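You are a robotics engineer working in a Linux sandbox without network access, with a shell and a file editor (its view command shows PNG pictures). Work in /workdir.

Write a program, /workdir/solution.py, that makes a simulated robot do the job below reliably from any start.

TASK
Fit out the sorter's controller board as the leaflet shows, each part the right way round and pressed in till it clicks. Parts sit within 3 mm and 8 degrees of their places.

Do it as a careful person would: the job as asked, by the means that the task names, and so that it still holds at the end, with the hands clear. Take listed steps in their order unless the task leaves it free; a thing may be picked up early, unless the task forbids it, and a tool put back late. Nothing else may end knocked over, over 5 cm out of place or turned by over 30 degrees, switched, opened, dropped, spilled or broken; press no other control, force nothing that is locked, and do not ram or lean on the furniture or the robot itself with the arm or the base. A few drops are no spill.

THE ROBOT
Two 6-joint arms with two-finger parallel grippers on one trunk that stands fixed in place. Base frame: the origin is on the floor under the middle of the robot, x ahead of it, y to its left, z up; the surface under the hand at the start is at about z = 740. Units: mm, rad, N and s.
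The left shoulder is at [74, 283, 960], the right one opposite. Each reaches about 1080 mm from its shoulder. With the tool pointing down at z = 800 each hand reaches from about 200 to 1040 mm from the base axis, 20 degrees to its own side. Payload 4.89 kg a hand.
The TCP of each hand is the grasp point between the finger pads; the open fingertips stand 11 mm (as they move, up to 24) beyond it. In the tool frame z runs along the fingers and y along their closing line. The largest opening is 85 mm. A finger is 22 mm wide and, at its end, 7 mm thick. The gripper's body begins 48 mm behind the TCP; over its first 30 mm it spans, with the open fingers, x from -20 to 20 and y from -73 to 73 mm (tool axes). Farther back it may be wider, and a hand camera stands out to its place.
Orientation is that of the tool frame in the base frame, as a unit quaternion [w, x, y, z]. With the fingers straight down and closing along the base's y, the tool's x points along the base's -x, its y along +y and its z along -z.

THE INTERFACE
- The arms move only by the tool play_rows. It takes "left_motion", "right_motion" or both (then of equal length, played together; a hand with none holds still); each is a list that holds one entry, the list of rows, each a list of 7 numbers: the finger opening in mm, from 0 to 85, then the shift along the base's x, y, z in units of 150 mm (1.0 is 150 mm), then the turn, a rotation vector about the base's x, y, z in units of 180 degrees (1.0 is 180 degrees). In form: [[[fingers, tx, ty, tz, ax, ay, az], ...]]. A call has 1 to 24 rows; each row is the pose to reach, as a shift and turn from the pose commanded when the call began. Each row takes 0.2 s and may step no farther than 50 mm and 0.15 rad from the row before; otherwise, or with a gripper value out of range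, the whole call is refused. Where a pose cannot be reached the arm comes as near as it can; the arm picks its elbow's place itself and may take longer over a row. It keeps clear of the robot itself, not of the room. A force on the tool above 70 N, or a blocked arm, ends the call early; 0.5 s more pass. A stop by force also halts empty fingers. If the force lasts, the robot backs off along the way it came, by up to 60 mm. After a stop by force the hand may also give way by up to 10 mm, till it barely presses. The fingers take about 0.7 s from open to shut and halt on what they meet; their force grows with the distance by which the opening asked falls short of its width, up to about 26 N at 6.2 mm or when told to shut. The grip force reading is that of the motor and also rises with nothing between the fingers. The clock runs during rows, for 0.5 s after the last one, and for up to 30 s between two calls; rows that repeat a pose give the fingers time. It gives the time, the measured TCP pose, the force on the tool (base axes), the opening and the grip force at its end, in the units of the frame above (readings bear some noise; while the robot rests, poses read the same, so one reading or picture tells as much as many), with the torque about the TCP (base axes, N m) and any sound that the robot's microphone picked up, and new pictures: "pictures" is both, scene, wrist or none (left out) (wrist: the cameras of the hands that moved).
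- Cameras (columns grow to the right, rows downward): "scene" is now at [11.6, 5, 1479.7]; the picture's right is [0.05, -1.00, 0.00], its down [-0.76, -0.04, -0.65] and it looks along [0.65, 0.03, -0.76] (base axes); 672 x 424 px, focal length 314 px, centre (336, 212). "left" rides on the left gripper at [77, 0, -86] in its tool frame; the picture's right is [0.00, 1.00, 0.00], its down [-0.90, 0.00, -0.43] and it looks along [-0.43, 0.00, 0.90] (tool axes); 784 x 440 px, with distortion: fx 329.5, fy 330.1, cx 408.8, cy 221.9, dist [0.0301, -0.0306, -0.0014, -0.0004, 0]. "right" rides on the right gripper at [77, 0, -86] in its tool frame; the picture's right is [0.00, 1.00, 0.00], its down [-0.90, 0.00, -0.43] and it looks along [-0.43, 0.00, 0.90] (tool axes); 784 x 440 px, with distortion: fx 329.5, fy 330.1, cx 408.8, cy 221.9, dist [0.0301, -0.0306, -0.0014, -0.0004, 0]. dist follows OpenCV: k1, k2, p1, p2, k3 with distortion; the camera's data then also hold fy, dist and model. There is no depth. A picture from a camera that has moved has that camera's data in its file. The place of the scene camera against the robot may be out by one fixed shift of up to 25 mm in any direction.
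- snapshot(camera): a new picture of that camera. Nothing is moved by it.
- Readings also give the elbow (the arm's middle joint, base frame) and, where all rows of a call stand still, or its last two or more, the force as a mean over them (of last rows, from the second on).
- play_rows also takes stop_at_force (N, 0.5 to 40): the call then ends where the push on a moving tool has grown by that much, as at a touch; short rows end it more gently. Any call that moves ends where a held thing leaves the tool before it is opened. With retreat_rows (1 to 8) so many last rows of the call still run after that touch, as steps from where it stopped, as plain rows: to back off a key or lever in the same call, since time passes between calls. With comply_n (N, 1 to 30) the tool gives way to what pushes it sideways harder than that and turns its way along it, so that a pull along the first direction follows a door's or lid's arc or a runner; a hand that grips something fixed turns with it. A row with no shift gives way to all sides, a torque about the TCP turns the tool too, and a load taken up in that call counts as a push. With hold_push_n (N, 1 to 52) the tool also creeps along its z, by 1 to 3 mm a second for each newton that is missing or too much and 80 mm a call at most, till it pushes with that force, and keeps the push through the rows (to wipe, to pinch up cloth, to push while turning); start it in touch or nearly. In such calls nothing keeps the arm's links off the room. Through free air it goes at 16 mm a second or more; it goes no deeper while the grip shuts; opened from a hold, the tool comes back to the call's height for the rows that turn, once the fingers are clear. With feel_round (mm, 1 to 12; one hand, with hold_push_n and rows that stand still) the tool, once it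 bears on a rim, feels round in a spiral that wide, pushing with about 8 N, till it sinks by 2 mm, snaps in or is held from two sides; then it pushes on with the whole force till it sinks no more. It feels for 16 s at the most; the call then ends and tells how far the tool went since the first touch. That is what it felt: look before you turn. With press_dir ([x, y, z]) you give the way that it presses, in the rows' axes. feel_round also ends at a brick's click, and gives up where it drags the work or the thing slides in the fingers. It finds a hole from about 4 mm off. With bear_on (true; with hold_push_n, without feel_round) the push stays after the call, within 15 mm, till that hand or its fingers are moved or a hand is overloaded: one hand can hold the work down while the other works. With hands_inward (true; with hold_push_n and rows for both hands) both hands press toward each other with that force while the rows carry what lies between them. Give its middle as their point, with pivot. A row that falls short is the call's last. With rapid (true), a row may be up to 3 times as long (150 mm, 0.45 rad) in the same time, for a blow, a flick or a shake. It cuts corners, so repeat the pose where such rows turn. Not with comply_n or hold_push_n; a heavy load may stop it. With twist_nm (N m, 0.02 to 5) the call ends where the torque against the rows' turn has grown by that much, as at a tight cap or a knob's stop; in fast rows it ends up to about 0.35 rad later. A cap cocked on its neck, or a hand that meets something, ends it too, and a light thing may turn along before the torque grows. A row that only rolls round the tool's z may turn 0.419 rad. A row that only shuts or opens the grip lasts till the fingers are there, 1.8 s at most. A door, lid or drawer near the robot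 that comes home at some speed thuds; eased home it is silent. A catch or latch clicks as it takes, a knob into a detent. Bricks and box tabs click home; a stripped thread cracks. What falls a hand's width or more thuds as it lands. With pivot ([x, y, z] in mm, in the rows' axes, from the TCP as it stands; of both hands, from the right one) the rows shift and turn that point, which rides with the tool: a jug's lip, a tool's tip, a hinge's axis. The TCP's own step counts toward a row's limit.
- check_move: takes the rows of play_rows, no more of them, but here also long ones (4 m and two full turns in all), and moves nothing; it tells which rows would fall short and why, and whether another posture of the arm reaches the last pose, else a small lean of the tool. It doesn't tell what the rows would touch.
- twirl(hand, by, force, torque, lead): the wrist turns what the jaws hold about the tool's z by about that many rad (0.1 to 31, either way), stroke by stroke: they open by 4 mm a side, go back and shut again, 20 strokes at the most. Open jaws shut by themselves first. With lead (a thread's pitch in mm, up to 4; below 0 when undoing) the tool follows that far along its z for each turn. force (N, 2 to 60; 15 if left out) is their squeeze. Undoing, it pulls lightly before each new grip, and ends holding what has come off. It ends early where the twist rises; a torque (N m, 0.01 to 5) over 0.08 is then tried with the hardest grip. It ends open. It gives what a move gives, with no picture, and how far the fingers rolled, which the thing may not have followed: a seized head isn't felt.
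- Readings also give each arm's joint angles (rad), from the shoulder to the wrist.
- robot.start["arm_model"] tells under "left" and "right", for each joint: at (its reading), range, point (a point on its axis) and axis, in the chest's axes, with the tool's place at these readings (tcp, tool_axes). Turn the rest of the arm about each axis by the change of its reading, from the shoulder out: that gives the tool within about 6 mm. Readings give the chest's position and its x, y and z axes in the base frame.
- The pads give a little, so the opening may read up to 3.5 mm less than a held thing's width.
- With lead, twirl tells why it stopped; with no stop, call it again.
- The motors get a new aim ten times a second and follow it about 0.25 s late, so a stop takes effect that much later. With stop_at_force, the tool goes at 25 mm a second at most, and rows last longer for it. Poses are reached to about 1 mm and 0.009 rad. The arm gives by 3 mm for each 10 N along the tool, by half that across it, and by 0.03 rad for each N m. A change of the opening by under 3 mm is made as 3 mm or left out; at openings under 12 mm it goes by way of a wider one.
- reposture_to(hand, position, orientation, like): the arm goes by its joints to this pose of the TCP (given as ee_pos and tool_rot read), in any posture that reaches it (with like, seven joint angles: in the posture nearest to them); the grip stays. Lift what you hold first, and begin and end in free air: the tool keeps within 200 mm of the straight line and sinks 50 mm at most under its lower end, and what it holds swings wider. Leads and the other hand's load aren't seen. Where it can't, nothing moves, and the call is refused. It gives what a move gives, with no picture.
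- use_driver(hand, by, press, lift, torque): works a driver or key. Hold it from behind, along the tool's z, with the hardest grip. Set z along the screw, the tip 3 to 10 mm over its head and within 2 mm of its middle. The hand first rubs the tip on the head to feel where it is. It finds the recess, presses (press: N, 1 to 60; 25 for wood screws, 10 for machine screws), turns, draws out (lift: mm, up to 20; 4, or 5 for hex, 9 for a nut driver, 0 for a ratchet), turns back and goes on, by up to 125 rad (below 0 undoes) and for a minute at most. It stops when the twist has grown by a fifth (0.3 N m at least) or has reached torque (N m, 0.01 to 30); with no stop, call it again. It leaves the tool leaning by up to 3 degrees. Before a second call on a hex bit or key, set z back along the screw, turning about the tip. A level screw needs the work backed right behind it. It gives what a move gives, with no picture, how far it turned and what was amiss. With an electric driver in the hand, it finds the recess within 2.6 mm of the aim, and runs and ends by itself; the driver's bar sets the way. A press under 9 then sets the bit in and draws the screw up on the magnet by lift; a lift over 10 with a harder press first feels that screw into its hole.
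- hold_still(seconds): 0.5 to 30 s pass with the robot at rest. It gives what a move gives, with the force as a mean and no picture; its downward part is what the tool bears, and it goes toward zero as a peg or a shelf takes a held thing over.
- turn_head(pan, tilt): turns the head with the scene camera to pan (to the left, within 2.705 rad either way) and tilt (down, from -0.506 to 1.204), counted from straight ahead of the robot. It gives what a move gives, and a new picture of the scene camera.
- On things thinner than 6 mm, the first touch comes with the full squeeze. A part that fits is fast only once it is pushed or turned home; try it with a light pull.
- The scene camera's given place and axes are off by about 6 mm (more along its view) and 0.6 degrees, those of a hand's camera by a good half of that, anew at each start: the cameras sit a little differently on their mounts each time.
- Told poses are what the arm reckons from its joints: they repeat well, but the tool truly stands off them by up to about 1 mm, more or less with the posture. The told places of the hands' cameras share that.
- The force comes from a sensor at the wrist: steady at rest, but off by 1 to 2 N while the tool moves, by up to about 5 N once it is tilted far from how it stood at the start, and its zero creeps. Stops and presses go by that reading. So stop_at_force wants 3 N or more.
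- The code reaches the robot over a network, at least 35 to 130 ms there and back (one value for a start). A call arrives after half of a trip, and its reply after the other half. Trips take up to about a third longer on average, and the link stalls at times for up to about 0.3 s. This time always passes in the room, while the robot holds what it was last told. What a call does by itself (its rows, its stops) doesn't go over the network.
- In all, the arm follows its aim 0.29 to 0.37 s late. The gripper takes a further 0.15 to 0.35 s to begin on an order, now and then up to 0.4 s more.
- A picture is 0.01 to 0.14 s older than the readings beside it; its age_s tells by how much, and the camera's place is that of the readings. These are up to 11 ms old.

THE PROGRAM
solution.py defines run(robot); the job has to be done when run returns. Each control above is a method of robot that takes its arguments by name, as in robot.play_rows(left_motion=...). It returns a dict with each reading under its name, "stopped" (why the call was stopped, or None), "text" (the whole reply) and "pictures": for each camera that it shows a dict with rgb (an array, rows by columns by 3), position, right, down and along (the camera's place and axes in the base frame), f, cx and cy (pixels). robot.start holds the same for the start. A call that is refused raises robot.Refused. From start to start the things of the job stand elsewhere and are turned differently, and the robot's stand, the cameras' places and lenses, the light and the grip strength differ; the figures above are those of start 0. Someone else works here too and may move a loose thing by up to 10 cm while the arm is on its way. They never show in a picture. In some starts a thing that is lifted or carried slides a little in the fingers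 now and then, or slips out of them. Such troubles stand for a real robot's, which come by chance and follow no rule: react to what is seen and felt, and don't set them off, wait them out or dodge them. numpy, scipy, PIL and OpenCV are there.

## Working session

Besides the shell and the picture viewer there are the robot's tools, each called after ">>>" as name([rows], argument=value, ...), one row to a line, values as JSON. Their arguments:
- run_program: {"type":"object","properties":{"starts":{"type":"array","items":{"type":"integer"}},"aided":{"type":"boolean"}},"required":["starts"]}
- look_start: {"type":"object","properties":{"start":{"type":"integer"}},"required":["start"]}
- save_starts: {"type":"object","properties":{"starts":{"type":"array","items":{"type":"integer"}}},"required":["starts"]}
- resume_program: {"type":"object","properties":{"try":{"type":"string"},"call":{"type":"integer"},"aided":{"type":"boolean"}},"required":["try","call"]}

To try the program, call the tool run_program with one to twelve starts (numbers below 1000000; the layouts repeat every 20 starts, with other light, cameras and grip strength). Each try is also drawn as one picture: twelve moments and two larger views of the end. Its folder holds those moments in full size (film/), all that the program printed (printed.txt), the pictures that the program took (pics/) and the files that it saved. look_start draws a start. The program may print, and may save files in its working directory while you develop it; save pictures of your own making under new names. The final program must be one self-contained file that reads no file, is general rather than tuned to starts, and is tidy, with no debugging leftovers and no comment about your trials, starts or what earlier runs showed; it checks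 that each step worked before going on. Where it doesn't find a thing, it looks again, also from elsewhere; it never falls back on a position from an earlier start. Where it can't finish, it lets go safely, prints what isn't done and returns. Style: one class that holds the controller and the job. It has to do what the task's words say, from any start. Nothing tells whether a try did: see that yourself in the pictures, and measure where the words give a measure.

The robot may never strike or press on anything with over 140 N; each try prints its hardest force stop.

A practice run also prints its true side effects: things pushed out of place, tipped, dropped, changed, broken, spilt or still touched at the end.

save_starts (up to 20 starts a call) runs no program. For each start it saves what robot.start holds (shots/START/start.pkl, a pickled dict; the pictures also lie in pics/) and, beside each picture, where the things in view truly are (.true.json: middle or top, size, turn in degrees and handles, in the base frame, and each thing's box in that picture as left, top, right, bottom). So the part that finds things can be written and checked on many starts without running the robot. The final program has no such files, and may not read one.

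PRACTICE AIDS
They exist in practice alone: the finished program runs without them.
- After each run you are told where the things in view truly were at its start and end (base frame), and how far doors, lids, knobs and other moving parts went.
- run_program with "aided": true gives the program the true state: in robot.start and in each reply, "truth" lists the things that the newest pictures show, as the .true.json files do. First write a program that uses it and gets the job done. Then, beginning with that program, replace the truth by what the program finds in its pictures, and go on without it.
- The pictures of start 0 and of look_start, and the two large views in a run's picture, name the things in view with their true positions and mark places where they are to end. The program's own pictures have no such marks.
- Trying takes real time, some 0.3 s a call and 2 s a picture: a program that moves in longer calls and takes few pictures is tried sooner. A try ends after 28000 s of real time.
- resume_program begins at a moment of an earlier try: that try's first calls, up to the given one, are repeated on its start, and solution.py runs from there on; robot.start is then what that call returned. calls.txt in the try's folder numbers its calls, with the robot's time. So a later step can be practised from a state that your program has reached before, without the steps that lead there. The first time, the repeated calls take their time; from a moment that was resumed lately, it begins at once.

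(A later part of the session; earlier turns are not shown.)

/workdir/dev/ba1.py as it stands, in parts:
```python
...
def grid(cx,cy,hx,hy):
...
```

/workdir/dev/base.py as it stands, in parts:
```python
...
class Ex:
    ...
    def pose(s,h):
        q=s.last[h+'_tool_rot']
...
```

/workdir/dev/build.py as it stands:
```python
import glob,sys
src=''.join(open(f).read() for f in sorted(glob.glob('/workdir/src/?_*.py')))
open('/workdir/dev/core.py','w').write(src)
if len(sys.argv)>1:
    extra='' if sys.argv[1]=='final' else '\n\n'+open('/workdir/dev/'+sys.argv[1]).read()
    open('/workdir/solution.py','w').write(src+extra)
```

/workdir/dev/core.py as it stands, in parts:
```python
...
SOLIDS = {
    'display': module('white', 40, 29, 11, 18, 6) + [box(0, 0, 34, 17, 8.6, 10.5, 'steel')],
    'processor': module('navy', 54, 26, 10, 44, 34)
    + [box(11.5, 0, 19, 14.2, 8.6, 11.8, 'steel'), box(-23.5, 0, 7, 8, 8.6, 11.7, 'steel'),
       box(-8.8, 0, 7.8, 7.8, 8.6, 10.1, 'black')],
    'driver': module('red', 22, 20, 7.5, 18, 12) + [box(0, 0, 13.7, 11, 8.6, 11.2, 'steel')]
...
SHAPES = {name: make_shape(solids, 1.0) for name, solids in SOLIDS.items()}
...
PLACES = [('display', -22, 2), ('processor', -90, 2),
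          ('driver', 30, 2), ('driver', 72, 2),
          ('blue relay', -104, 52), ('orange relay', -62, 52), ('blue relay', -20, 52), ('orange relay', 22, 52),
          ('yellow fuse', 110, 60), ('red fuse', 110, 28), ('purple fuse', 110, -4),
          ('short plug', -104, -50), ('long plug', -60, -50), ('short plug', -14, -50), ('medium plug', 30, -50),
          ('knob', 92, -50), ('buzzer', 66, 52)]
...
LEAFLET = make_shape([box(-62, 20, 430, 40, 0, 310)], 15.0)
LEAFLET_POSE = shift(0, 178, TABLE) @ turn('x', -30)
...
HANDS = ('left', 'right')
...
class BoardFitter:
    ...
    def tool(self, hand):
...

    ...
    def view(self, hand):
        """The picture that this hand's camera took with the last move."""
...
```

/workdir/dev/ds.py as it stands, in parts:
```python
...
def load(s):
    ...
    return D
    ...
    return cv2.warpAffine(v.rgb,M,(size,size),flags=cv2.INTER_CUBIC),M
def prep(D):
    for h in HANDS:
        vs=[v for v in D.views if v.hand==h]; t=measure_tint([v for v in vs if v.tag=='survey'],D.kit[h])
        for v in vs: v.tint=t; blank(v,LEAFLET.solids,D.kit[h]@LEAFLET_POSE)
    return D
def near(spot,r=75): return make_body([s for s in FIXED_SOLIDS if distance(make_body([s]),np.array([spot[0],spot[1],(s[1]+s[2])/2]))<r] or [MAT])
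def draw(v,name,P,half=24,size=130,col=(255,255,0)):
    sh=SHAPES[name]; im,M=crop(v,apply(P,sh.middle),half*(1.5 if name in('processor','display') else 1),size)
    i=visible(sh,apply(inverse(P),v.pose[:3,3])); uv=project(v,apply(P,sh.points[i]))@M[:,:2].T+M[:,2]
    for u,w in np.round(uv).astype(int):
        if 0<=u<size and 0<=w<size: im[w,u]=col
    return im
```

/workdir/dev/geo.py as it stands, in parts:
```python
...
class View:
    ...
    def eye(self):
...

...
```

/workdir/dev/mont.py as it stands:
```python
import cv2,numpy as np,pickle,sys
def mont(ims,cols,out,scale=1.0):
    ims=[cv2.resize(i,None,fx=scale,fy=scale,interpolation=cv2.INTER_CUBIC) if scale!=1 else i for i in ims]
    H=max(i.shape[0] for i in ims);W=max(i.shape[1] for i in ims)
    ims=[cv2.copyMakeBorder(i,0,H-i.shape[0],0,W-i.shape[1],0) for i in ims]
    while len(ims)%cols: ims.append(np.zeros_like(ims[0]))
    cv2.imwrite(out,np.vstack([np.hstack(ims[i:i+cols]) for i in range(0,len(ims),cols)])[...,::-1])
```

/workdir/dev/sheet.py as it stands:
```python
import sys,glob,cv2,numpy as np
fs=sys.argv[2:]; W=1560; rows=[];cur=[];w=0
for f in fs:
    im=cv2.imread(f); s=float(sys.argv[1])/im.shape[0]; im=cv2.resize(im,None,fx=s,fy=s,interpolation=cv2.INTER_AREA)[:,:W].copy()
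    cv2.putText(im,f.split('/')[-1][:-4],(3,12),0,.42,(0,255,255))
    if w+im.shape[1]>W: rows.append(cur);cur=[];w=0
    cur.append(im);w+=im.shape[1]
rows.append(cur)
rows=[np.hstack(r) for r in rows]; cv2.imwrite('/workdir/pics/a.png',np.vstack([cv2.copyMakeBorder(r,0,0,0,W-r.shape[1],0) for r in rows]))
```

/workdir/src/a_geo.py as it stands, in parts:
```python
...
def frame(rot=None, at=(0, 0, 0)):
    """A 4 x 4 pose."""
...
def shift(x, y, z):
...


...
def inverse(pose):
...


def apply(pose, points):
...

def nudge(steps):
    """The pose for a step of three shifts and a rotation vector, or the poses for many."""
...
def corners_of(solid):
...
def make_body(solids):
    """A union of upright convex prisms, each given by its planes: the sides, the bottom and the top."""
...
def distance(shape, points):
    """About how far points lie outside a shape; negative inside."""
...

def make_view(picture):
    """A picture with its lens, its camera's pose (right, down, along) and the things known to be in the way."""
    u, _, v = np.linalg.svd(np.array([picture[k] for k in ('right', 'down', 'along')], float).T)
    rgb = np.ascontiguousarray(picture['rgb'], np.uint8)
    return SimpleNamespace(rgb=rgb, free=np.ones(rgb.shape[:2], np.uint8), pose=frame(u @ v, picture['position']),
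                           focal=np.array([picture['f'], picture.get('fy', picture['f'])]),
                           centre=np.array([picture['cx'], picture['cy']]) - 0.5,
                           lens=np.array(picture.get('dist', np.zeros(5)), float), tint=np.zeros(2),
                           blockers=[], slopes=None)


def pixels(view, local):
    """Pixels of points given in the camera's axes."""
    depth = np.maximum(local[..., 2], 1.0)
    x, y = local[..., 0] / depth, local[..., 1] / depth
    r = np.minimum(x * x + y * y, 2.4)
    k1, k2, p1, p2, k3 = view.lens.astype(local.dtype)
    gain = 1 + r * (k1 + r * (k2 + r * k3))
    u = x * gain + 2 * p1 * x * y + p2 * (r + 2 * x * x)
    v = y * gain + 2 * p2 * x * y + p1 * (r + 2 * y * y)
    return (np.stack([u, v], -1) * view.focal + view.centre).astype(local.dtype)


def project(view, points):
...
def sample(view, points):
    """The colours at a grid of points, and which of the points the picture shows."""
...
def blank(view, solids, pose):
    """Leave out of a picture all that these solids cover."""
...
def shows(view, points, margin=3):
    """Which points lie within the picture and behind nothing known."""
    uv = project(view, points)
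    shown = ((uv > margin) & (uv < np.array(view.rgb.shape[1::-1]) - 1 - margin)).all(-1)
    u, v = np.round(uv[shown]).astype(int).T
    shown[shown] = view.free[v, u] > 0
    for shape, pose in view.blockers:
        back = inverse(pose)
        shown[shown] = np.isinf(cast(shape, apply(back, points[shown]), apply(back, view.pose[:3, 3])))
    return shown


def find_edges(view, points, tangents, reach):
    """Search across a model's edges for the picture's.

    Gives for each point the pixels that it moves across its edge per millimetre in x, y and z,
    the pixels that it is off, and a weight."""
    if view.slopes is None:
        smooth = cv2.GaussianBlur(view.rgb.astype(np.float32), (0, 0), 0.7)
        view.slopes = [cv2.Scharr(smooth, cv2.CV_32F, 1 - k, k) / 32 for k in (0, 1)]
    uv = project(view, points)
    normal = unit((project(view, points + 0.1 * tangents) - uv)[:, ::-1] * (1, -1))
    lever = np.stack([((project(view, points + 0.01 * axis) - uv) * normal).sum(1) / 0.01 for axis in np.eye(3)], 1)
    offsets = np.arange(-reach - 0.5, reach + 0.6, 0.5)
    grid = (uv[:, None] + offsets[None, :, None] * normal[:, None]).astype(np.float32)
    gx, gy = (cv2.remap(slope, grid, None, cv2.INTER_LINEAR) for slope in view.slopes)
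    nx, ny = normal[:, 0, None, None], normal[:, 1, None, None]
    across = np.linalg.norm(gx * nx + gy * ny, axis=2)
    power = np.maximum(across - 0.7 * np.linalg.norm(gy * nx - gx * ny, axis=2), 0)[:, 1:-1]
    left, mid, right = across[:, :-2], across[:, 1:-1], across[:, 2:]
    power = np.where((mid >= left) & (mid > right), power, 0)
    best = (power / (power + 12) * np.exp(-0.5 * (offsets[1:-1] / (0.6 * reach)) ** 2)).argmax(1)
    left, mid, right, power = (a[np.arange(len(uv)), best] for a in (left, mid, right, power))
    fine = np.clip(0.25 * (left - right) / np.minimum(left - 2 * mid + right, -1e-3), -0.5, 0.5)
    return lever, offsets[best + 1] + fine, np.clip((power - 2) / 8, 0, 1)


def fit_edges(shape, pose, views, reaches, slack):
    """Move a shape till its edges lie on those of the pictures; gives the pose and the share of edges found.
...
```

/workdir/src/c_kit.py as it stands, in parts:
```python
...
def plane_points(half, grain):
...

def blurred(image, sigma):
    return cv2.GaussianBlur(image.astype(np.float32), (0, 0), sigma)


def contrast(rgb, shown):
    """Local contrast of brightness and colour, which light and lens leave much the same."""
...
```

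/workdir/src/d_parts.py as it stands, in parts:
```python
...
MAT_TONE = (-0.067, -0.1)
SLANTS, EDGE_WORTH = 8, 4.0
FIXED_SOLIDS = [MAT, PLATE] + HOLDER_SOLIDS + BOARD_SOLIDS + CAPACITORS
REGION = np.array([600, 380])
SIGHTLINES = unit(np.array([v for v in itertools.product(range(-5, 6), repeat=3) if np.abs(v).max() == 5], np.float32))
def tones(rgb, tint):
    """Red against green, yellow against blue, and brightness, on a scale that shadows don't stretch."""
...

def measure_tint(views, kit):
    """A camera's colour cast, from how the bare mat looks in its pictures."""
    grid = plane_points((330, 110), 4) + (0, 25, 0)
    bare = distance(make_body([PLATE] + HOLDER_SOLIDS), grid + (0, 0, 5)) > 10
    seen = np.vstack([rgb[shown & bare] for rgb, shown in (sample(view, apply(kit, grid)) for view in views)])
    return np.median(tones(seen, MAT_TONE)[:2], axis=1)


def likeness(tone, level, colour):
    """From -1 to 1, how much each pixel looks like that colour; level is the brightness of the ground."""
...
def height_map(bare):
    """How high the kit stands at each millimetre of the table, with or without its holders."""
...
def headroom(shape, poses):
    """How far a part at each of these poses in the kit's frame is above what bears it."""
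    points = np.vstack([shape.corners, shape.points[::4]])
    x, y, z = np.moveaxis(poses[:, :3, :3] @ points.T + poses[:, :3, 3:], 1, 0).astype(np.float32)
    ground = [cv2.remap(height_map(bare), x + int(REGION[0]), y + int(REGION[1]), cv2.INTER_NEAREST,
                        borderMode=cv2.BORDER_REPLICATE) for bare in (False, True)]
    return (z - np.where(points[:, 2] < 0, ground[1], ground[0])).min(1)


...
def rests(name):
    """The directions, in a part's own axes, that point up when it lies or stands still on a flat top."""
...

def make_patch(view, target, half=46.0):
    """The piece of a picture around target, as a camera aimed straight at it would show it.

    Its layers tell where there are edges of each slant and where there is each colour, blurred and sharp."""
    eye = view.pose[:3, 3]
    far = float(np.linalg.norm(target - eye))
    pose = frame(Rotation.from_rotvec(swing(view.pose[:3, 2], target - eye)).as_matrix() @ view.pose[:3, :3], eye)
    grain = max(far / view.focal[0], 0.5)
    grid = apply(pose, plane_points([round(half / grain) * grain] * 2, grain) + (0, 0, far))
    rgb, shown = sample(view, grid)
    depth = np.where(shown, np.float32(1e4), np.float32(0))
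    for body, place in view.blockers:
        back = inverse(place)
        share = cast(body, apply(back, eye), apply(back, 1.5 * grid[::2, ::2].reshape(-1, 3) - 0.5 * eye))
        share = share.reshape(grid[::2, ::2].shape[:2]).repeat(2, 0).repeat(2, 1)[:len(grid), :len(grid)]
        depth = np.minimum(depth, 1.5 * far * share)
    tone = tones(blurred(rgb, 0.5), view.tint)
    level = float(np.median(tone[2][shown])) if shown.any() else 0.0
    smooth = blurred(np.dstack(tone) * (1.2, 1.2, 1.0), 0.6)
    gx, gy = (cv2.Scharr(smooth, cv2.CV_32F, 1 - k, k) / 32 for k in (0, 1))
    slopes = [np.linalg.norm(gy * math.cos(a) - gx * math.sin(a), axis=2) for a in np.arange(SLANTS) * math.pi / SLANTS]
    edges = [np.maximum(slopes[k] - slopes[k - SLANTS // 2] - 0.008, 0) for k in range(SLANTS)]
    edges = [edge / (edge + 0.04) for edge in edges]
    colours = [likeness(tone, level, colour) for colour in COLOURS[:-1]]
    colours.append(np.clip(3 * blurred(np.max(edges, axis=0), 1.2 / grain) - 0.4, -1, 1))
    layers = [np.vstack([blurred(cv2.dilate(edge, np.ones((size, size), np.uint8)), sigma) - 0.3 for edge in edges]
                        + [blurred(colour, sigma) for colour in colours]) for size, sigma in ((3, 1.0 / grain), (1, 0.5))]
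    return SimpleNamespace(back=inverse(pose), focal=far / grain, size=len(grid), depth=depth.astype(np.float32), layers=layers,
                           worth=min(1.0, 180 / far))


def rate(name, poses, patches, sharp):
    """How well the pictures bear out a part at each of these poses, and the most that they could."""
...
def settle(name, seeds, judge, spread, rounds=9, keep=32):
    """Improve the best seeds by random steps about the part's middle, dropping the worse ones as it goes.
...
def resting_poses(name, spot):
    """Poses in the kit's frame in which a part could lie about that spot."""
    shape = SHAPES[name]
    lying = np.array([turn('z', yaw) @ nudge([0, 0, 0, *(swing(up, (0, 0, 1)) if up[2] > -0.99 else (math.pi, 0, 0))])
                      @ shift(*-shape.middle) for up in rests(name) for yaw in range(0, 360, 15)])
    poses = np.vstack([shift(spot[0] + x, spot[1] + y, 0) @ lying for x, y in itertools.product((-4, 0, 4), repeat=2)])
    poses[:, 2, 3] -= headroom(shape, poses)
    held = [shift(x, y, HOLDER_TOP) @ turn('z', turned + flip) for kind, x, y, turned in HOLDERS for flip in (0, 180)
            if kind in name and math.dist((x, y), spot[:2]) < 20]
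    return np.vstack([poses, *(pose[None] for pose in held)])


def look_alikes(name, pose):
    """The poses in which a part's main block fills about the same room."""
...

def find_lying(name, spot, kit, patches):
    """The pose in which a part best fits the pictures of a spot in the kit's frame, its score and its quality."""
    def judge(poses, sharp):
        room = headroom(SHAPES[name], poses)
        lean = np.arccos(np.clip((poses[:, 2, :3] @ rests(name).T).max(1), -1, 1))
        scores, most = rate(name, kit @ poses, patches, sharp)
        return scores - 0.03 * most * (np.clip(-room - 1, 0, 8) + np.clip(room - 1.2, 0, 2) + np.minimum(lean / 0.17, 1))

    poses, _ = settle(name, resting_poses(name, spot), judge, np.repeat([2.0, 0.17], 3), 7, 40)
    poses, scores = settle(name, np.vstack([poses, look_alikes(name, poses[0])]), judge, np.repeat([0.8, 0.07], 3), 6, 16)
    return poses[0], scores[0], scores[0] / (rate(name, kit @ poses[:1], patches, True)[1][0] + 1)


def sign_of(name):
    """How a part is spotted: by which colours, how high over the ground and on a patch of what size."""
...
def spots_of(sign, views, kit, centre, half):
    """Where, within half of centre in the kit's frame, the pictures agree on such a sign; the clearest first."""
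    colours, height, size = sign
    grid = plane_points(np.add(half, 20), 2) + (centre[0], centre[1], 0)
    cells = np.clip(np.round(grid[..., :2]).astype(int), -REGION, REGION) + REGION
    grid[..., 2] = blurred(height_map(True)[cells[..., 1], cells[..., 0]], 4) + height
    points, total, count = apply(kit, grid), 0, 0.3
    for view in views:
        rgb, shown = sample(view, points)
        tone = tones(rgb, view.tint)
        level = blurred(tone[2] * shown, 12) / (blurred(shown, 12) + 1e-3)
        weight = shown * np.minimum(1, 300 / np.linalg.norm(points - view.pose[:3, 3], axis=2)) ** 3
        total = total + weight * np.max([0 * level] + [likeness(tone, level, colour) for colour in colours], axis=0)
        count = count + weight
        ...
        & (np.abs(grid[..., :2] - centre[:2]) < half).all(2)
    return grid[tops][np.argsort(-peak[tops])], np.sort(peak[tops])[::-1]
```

```bash
cd /workdir; python - <<'E'
p='src/d_parts.py'; s=open(p).read()
s=s.replace("""    poses = np.vstack([shift(spot[0] + x, spot[1] + y, 0) @ lying for x, y in itertools.product((-4, 0, 4), repeat=2)])
""","""    poses = np.vstack([shift(spot[0] + x, spot[1] + y, 0) @ lying
                       for x, y in itertools.product(range(-10, 11, 5), repeat=2) if math.hypot(x, y) < 12])
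""")
s=s.replace("""    return grid[tops][np.argsort(-peak[tops])], np.sort(peak[tops])[::-1]
""","""    return grid[tops][np.argsort(-peak[tops])]


def patches_at(spot, kit, views, solids, count=4):
    \"\"\"Patches of a spot in the kit's frame from the nearest few views that show it past these solids.\"\"\"
    near = [solid for solid in solids if np.linalg.norm(solid[0].mean(0) - spot[:2]) < 60 + np.ptp(solid[0]) / 2]
    target, around = apply(kit, spot), apply(kit, spot + 12 * np.vstack([np.eye(3), -np.eye(3)]))
    views = sorted((view for view in views if shows(view, around).sum() > 4),
                   key=lambda view: np.linalg.norm(view.pose[:3, 3] - target))
    return [make_patch(view, target, [(make_body(near), kit)] if near else []) for view in views[:count]]
""")
s=s.replace("def make_patch(view, target, half=46.0):","def make_patch(view, target, blockers, half=46.0):").replace("for body, place in view.blockers:\n        back = inverse(place)","for body, place in blockers:\n        back = inverse(place)")
s=s.replace("""    poses, _ = settle(name, resting_poses(name, spot), judge, np.repeat([2.0, 0.17], 3), 7, 40)
""","""    poses, _ = settle(name, resting_poses(name, spot), judge, np.repeat([2.2, 0.17], 3), 7, 40)
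""")
open(p,'w').write(s)
E
python dev/build.py; cd dev
cat > p5.py <<'E'
from ds import *
import time,collections
A=[]
for s in range(int(sys.argv[1]),20,4):
    D=prep(load(s)); V=D.views[:20]; K=D.kit['left']; t0=time.time()
    for g in dict.fromkeys(map(sign_of,SOLIDS)):
        names=[n for n in SOLIDS if sign_of(n)==g]
        for r,spot in enumerate(spots_of(g,V,K,np.array((0,40)),(470,280))[:18 if 'display' in names else 12 if len(names)>1 else 7]):
            pt=patches_at(spot,K,V,FIXED_SOLIDS)
            if len(pt)<2: continue
            f=[(n,)+find_lying(n,spot,K,pt) for n in names]; n,P,sc,q=max(f,key=lambda t:t[2])
            q0=max((lambda a:(a[0].max()/a[1][a[0].argmax()]))(rate(m,K@resting_poses(m,spot),pt,False)) for m in names)
            c=apply(K@P,SHAPES[n].middle); T=[t for t in D.truth if t['kind'] in SHAPES]; t=min(T,key=lambda t:np.linalg.norm(c-t['centre'])); d=np.linalg.norm(c-t['centre'])
            A.append((s,n,r,round(float(q0),2),round(float(q),2),round(d,1),t['kind'],np.round(spot).astype(int).tolist()))
pickle.dump(A,open(f'A{sys.argv[1]}.pkl','wb'))
E
export OMP_NUM_THREADS=1; time (python p5.py 0 & python p5.py 1; wait); python - <<'E'
import pickle,numpy as np
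A=pickle.load(open('A0.pkl','rb'))+pickle.load(open('A1.pkl','rb'))
for n in sorted({a[1] for a in A}):
    T=[a for a in A if a[1]==n and a[6]==n and a[5]<4]; F=sorted([a for a in A if a[1]==n and not(a[6]==n and a[5]<4)],key=lambda a:-a[4])
    print(n,len(T),'q0',sorted(a[3] for a in T)[:3],'q',sorted(a[4] for a in T)[:4],'false q0 med',np.median([a[3] for a in F] or [0]).round(2)); [print('     ',f) for f in F[:3] if f[4]>.2]
E
```

```text
blue relay 18 q0 [0.63, 0.66, 0.71] q [0.7, 0.79, 0.79, 0.8] false q0 med -0.02
      (0, 'blue relay', 1, 0.73, 0.82, np.float64(7.3), 'blue relay', [326, 132, 13])
      (8, 'blue relay', 3, 0.44, 0.61, np.float64(23.4), 'blue relay', [-270, 164, 10])
      (5, 'blue relay', 2, 0.32, 0.45, np.float64(7.8), 'processor', [154, -28, 13])
buzzer 10 q0 [0.37, 0.49, 0.59] q [0.5, 0.56, 0.62, 0.71] false q0 med 0.08
      (12, 'buzzer', 2, 0.34, 0.44, np.float64(122.4), 'yellow fuse', [-468, 54, 9])
      (4, 'buzzer', 2, 0.23, 0.38, np.float64(130.4), 'blue relay', [-466, 54, 9])
      (8, 'buzzer', 3, 0.34, 0.38, np.float64(105.6), 'driver', [-468, 54, 9])
display 9 q0 [0.46, 0.62, 0.78] q [0.75, 0.78, 0.79, 0.81] false q0 med 0.19
      (12, 'display', 3, 0.53, 0.62, np.float64(70.1), 'blue relay', [170, 198, 8])
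      (9, 'display', 1, 0.53, 0.54, np.float64(77.9), 'driver', [-420, 54, 8])
      (5, 'display', 1, 0.55, 0.53, np.float64(97.3), 'orange relay', [-418, 54, 8])
driver 18 q0 [0.31, 0.38, 0.4] q [0.29, 0.32, 0.44, 0.44] false q0 med -0.06
knob 7 q0 [0.63, 0.64, 0.7] q [0.66, 0.69, 0.7, 0.71] false q0 med 0.55
      (9, 'knob', 0, 0.79, 0.84, np.float64(47.8), 'purple fuse', [218, -44, 15])
      (16, 'knob', 0, 0.67, 0.7, np.float64(105.0), 'blue relay', [-22, 134, 15])
      (4, 'knob', 2, 0.75, 0.66, np.float64(133.9), 'red fuse', [162, 262, 7])
long plug 12 q0 [0.5, 0.59, 0.64] q [0.47, 0.56, 0.57, 0.58] false q0 med 0.22
      (13, 'long plug', 5, 0.23, 0.39, np.float64(155.5), 'purple fuse', [24, -50, 25])
      (0, 'long plug', 5, 0.21, 0.38, np.float64(143.3), 'short plug', [24, -50, 25])
      (9, 'long plug', 6, 0.26, 0.38, np.float64(147.4), 'purple fuse', [24, -52, 25])
medium plug 10 q0 [0.38, 0.42, 0.43] q [0.36, 0.4, 0.4, 0.42] false q0 med 0.25
      (17, 'medium plug', 6, 0.71, 0.64, np.float64(3.4), 'long plug', [336, 188, 1])
      (0, 'medium plug', 4, 0.24, 0.3, np.float64(60.2), 'medium plug', [-104, -50, 25])
      (1, 'medium plug', 3, 0.24, 0.26, np.float64(51.6), 'medium plug', [-104, -50, 25])
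orange relay 18 q0 [0.58, 0.61, 0.66] q [0.75, 0.75, 0.78, 0.79] false q0 med -0.02
      (5, 'orange relay', 1, 0.82, 0.88, np.float64(6.5), 'orange relay', [-78, 124, 13])
      (4, 'orange relay', 1, 0.72, 0.79, np.float64(6.6), 'orange relay', [-98, 116, 13])
      (5, 'orange relay', 2, 0.17, 0.3, np.float64(153.0), 'long plug', [156, 276, 5])
processor 12 q0 [0.13, 0.17, 0.25] q [0.23, 0.29, 0.3, 0.3] false q0 med -0.04
purple fuse 11 q0 [-0.0, 0.45, 0.46] q [0.57, 0.58, 0.6, 0.61] false q0 med -0.14
red fuse 10 q0 [0.41, 0.5, 0.53] q [0.55, 0.62, 0.62, 0.65] false q0 med 0.3
      (0, 'red fuse', 2, 0.36, 0.37, np.float64(4.8), 'driver', [284, 58, 5])
      (9, 'red fuse', 1, 0.39, 0.35, np.float64(0.8), 'driver', [-350, 92, -3])
      (9, 'red fuse', 2, 0.38, 0.34, np.float64(0.8), 'driver', [-352, 78, -3])
short plug 20 q0 [0.43, 0.44, 0.49] q [0.46, 0.48, 0.5, 0.51] false q0 med 0.09
      (12, 'short plug', 5, 0.21, 0.24, np.float64(178.5), 'purple fuse', [24, -50, 25])
      (17, 'short plug', 5, 0.27, 0.22, np.float64(175.5), 'processor', [26, -52, 25])
      (5, 'short plug', 3, 0.26, 0.21, np.float64(164.0), 'display', [-12, -50, 25])
yellow fuse 10 q0 [0.61, 0.63, 0.67] q [0.67, 0.74, 0.74, 0.76] false q0 med 0.4
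      (0, 'yellow fuse', 6, 0.39, 0.63, np.float64(160.1), 'blue relay', [458, 56, -3])
      (12, 'yellow fuse', 3, 0.39, 0.61, np.float64(128.2), 'driver', [422, 60, -3])
      (12, 'yellow fuse', 6, 0.57, 0.6, np.float64(177.3), 'driver', [454, 16, -3])
real	5m41.150s
user	10m57.642s
sys	0m14.397s
```

```bash
cd /workdir
ls shots | head -30; python dev/sheet.py 330 shots/{0,3,5,9,11,18}/pics/000_scene.png; grep -o '"name": "[^"]*"' shots/0/pics/000_scene.true.json | sort | uniq -c; python -c "
import json
for t in json.load(open('shots/0/pics/000_scene.true.json')) if isinstance(json.load(open('shots/0/pics/000_scene.true.json')),list) else list(json.load(open('shots/0/pics/000_scene.true.json')).values())[0]:
    if max(t.get('size',[0]))>60: print({k:v for k,v in t.items() if k!='box'})"
```

```text
0
1
10
11
12
13
14
15
16
17
18
19
2
3
4
5
6
7
8
9
      1 "name": "black buzzer"
      2 "name": "blue relay"
      1 "name": "display board"
      1 "name": "long terminal plug"
      1 "name": "medium terminal plug"
      2 "name": "orange relay"
      1 "name": "processor board"
      1 "name": "purple fuse"
      2 "name": "red driver board"
      1 "name": "red fuse"
      2 "name": "short terminal plug"
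      1 "name": "yellow fuse"Traceback (most recent call last):
  File "<string>", line 3, in <module>
    for t in json.load(open('shots/0/pics/000_scene.true.json')) if isinstance(json.load(open('shots/0/pics/000_scene.true.json')),list) else list(json.load(open('shots/0/pics/000_scene.true.json')).values())[0]:
             ^^^^^^^^^^^^^^^^^^^^^^^^^^^^^^^^^^^^^^^^^^^^^^^^^^^^^^^^^^^^^^^^^^^^^^^^^^^^^^^^^^^^^^^^^^^^^^^^^^^^^^^^^^^^^^^^^^^^^^^^^^^^^^^^^^^^^^^^^^^^^^^^^^^^^^^^^^^^^^^^^^^^^^^^^^^^^^^^^^^^^^^^^^^^^^^^^^^^^^
TypeError: 'float' object is not iterable
```

View /workdir/pics/a.png

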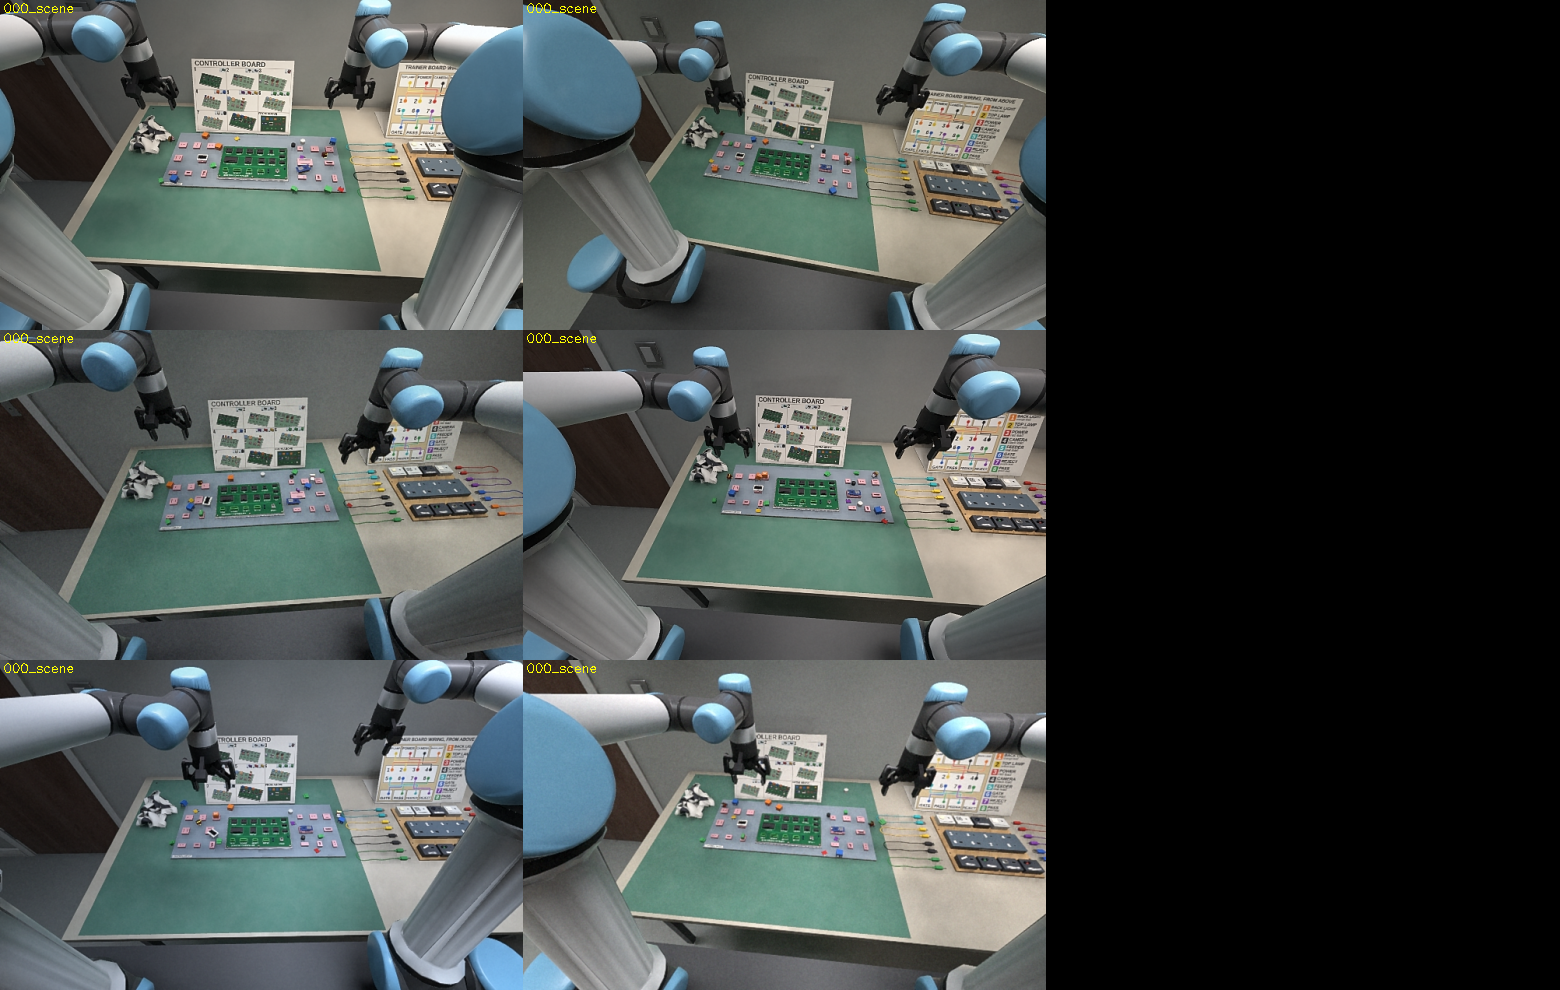

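```bash
cd /workdir; python - <<'E'
p='src/d_parts.py'; s=open(p).read()
s=s.replace('''def measure_tint(views, kit):''','''def measure_tint(views):''').replace("sample(view, apply(kit, grid)) for view in views","sample(view, grid) for view in views")
s=s.replace('''    """How far a part at each of these poses in the kit's frame is above what bears it."""''','''    """How far a part at each of these poses is above what bears it."""''')
s=s.replace('''"""Poses in the kit's frame in which a part could lie about that spot."""''','''"""Poses in which a part could lie about that spot."""''')
s=s.replace("def make_patch(view, target, blockers, half=46.0):","def make_patch(view, target, half=46.0):")
s=s.replace("""    for body, place in blockers:
        back = inverse(place)
""","""    for body, place in view.blockers:
        back = inverse(place)
""")
s=s.replace("""    return SimpleNamespace(back=inverse(pose), focal=far / grain, size=len(grid), depth=depth.astype(np.float32), layers=layers,
                           worth=min(1.0, 180 / far))""","""    return SimpleNamespace(view=view, back=inverse(pose), focal=far / grain, size=len(grid), layers=layers,
                           depth=depth.astype(np.float32), worth=min(1.0, 180 / far))""")
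s=s[:s.index('def find_lying(')]
s+='''def judged(name, pose, patches, slack):
    """A part at about that pose, brought onto the pictures' edges, with how well they bear it out."""
    pose, share = fit_edges(SHAPES[name], pose, [patch.view for patch in patches], (2, 1.5, 1.5), slack)
    score, most = (value[0] for value in rate(name, pose[None], patches, True))
    return SimpleNamespace(name=name, pose=pose, score=score, quality=float(np.sqrt(max(score, 0) / (most + 1) * share)))


def middle_of(part):
    return apply(part.pose, SHAPES[part.name].middle)


def find_lying(name, spot, patches):
    """The part as it best fits the pictures of a spot on the table, or None if it is clearly not there."""
    def judge(poses, sharp):
        room = headroom(SHAPES[name], poses)
        lean = np.arccos(np.clip((poses[:, 2, :3] @ rests(name).T).max(1), -1, 1))
        scores, most = rate(name, poses, patches, sharp)
        return scores - 0.03 * most * (np.clip(-room - 1, 0, 8) + np.clip(room - 1.2, 0, 2) + np.minimum(lean / 0.17, 1))

    seeds = resting_poses(name, spot)
    scores, most = rate(name, seeds, patches[:3], False)
    if scores.max() < 0.1 * most.mean():
        return None
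    poses, _ = settle(name, seeds[np.argsort(-scores)[:600]], judge, np.repeat([2.2, 0.17], 3), 7, 40)
    poses, _ = settle(name, np.vstack([poses, look_alikes(name, poses[0])]), judge, np.repeat([0.8, 0.07], 3), 6, 16)
    return judged(name, poses[0], patches, np.repeat([1.0, 0.05], 3))


def find_held(name, guess, tool, views, flips):
    """A part that is held in the tool at about that pose; with flips, it may be another way round."""
    core, closing = corners_of(SOLIDS[name][0]), tool[:3, 1]
    patches = [make_patch(view, apply(guess, SHAPES[name].middle)) for view in views]

    def width(poses):
        return np.ptp(closing @ poses[:, :3, :3] @ core.T, axis=1)

    def judge(poses, sharp):
        skew = np.arccos(np.clip(np.abs(closing @ poses[:, :3, :3]).max(1), 0, 1))
        aside = (poses[:, :3] @ (*core.mean(0), 1) - tool[:3, 3]) @ closing
        turned = poses[:, :3, 2] @ guess[:3, 2] < 0.7
        scores, most = rate(name, poses, patches, sharp)
        return scores - most * (0.01 * ((skew / 0.06) ** 2 + aside ** 2) + 0.05 * turned)

    ways = look_alikes(name, guess) if flips else guess[None]
    ways = ways[np.abs(width(ways) - width(guess[None])) < 1.5]
    centred = frame(tool[:3, :3], apply(guess, core.mean(0)))
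    slides = centred @ nudge([(x, 0, z, 0, math.radians(degrees), 0) for x, z, degrees in
                              itertools.product(range(-6, 7, 2), range(-6, 7, 2), range(-24, 25, 8))]) @ inverse(centred)
    poses, _ = settle(name, (slides[:, None] @ ways).reshape(-1, 4, 4), judge, np.repeat([1.2, 0.06], 3), 8, 12)
    return judged(name, poses[0], patches, np.repeat([1.0, 0.04], 3))


def sign_of(name):
    """How a part is spotted: by which colours, how high over the ground and on a patch of what size."""
    signs = {'display': (('white',), 16, 10), 'processor': (('navy',), 17, 10), 'driver': (('red', 'brass'), 12, 6),
             'relay': (None, 13, 6), 'fuse': (None, 5, 4), 'plug': (None, 9, 4), 'knob': (None, 15, 4), 'buzzer': (None, 17, 4)}
    colours, height, size = signs[name.split()[-1]]
    return colours or (SOLIDS[name][0][3],), height, size


def spots_of(sign, views, centre, half):
    """Where, within half of centre, the pictures agree on such a sign; the clearest first."""
    colours, height, size = sign
    grid = plane_points(np.add(half, (20, 20)), 2) + (centre[0], centre[1], 0)
    cells = np.clip(np.round(grid[..., :2]).astype(int), -REGION, REGION) + REGION
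    grid[..., 2] = blurred(height_map(True)[cells[..., 1], cells[..., 0]], 4) + height
    total, count = 0, 0.3
    for view in views:
        rgb, shown = sample(view, grid)
        tone = tones(rgb, view.tint)
        level = blurred(tone[2] * shown, 12) / (blurred(shown, 12) + 1e-3)
        weight = shown * np.minimum(1, 300 / np.linalg.norm(grid - view.pose[:3, 3], axis=2)) ** 3
        total = total + weight * np.max([0 * level] + [likeness(tone, level, colour) for colour in colours], axis=0)
        count = count + weight
    peak = blurred(total / count, size / 2) - blurred(total / count, size * 1.3)
    tops = (peak > 0.05) & (peak == cv2.dilate(peak, np.ones((11, 11), np.uint8))) \\
        & (np.abs(grid[..., :2] - centre[:2]) < half).all(2)
    return grid[tops][np.argsort(-peak[tops])]


def patches_at(spot, views, count=4):
    """Patches of a spot from the nearest few views that show it."""
    near = [solid for solid in FIXED_SOLIDS if np.linalg.norm(solid[0].mean(0) - spot[:2]) < 60 + np.ptp(solid[0]) / 2]
    around = spot + 12 * np.vstack([np.eye(3), -np.eye(3)])
    views = sorted((view for view in views if shows(view, around).sum() > 4),
                   key=lambda view: np.linalg.norm(view.pose[:3, 3] - spot))
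    return [make_patch(past(view, [(make_body(near), np.eye(4))] if near else []), spot) for view in views[:count]]


def find_parts(wanted, views, centre, half, tries):
    """All that looks like one of the wanted parts within half of centre, the likeliest first."""
    found = []
    for sign in dict.fromkeys(map(sign_of, wanted)):
        names, seen = [name for name in wanted if sign_of(name) == sign], []
        for spot in spots_of(sign, views, centre, half)[:tries + len(names)]:
            if sum(part.quality > SURE for part in seen) >= len(names):
                break
            if any(math.dist(spot[:2], middle_of(part)[:2]) < 11 and part.quality > SURE for part in seen + found):
                continue
            patches = patches_at(spot, views)
            fits = [find_lying(name, spot, patches) for name in dict.fromkeys(names) if len(patches) > 1]
            seen += sorted(filter(None, fits), key=lambda part: part.score)[-1:]
        found += seen
    kept = []
    for part in sorted(found, key=lambda part: -part.quality):
        room = distance(SHAPES[part.name], apply(inverse(part.pose), [middle_of(other) for other in kept] + [(1e4, 0, 0)]))
        if part.quality > LIKELY and room.min() > 1 and all(math.dist(middle_of(part), middle_of(other)) > 9 for other in kept):
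            kept.append(part)
    return kept
'''
s=s.replace("SLANTS, EDGE_WORTH = 8, 4.0\n","SLANTS, EDGE_WORTH = 8, 4.0\nLIKELY, SURE = 0.25, 0.55\n")
open(p,'w').write(s)
p='src/a_geo.py'; s=open(p).read()
s=s.replace('''def pixels(view, local):''','''def past(view, blockers):
    """The same view with these bodies, each at its pose, in the way as well."""
    return SimpleNamespace(**{**vars(view), 'blockers': view.blockers + blockers})


def pixels(view, local):''')
s=s.replace('''    rgb = np.ascontiguousarray(picture['rgb'], np.uint8)
''','''    rgb = np.ascontiguousarray(picture['rgb'], np.uint8)
''')
s=s.replace('''    if view.slopes is None:
        smooth = cv2.GaussianBlur(view.rgb.astype(np.float32), (0, 0), 0.7)
        view.slopes = [cv2.Scharr(smooth, cv2.CV_32F, 1 - k, k) / 32 for k in (0, 1)]
    uv = project(view, points)
''','''    uv = project(view, points)
    low = np.maximum(uv.min(0) - reach - 6, 0).astype(int)
    high = (uv.max(0) + reach + 7).astype(int)
    smooth = blurred(view.rgb[low[1]:high[1], low[0]:high[0]], 0.7)
''')
s=s.replace("grid = (uv[:, None] + offsets","grid = (uv[:, None] - low + offsets")
s=s.replace("gx, gy = (cv2.remap(slope, grid, None, cv2.INTER_LINEAR) for slope in view.slopes)","gx, gy = (cv2.remap(cv2.Scharr(smooth, cv2.CV_32F, 1 - k, k) / 32, grid, None, cv2.INTER_LINEAR) for k in (0, 1))")
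s=s.replace("tint=np.zeros(2),\n                           blockers=[], slopes=None)","tint=np.zeros(2), blockers=[])")
s=s.replace("def make_view(picture):",'''def blurred(image, sigma):
    return cv2.GaussianBlur(image.astype(np.float32), (0, 0), sigma)


def make_view(picture):''')
open(p,'w').write(s)
p='src/c_kit.py'; s=open(p).read()
s=s.replace('''def blurred(image, sigma):
    return cv2.GaussianBlur(image.astype(np.float32), (0, 0), sigma)


''','')
open(p,'w').write(s)
p='dev/ds.py'; s=open(p).read()
s=s[:s.index('def prep(')]+'''def prep(D):
    for v in D.views: v.pose=inverse(D.kit[v.hand])@v.pose; blank(v,LEAFLET.solids,LEAFLET_POSE)
    for t in D.truth: t['c']=apply(inverse(D.kit['left']),t['centre'])
    for h in HANDS:
        vs=[v for v in D.views if v.hand==h]; t=measure_tint([v for v in vs if v.tag=='survey'])
        for v in vs: v.tint=t
    return D
'''+s[s.index('def draw('):]
open(p,'w').write(s)
E
python dev/build.py; cd dev
cat > p5.py <<'E'
from ds import *
import time,collections
ALL=[p[0] for p in PLACES]
for s in range(int(sys.argv[1]),20,2):
    D=prep(load(s)); V=D.views[:20]; t0=time.time(); T=[t for t in D.truth if t['kind'] in SHAPES]
    F=find_parts(ALL,V,np.array((0,40)),(470,280),24); t1=time.time()
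    def match(p):
        t=min(T,key=lambda t:np.linalg.norm(middle_of(p)-t['c'])); return t,np.linalg.norm(middle_of(p)-t['c'])
    A=[(s,p.name,round(p.quality,2),round(match(p)[1],1),match(p)[0]['kind'],np.round(middle_of(p)).astype(int).tolist()) for p in F]
    C=[];P=[]
    for i,t in enumerate(D.truth):
        W=[v for v in D.views if v.tag==i]
        if len(W)==2 and t['kind'] in SHAPES:
            G=find_parts(ALL,W,t['c'],55,2); C.append((t['kind'],[(p.name,round(p.quality,2),round(match(p)[1],1),match(p)[0]['kind']) for p in G]))
            P+=[p for p in G if np.linalg.norm(middle_of(p)-t['c'])<7]
    pickle.dump((A,C,P,D.kit),open(f'A{s}.pkl','wb')); print(s,'%.0f %.0f'%(t1-t0,time.time()-t1),flush=True)
E
export OMP_NUM_THREADS=1; time (python p5.py 0 & python p5.py 1; wait)
```

```text
1 31 20
0 40 22
3 35 20
2 30 18
4 40 26
5 44 27
7 31 19
6 35 21
9 24 16
8 34 22
11 28 23
10 32 22
13 38 20
12 38 18
15 40 22
14 40 21
17 32 27
16 35 22
19 30 23
18 39 20
real	9m39.712s
user	18m25.196s
sys	0m25.157s
```

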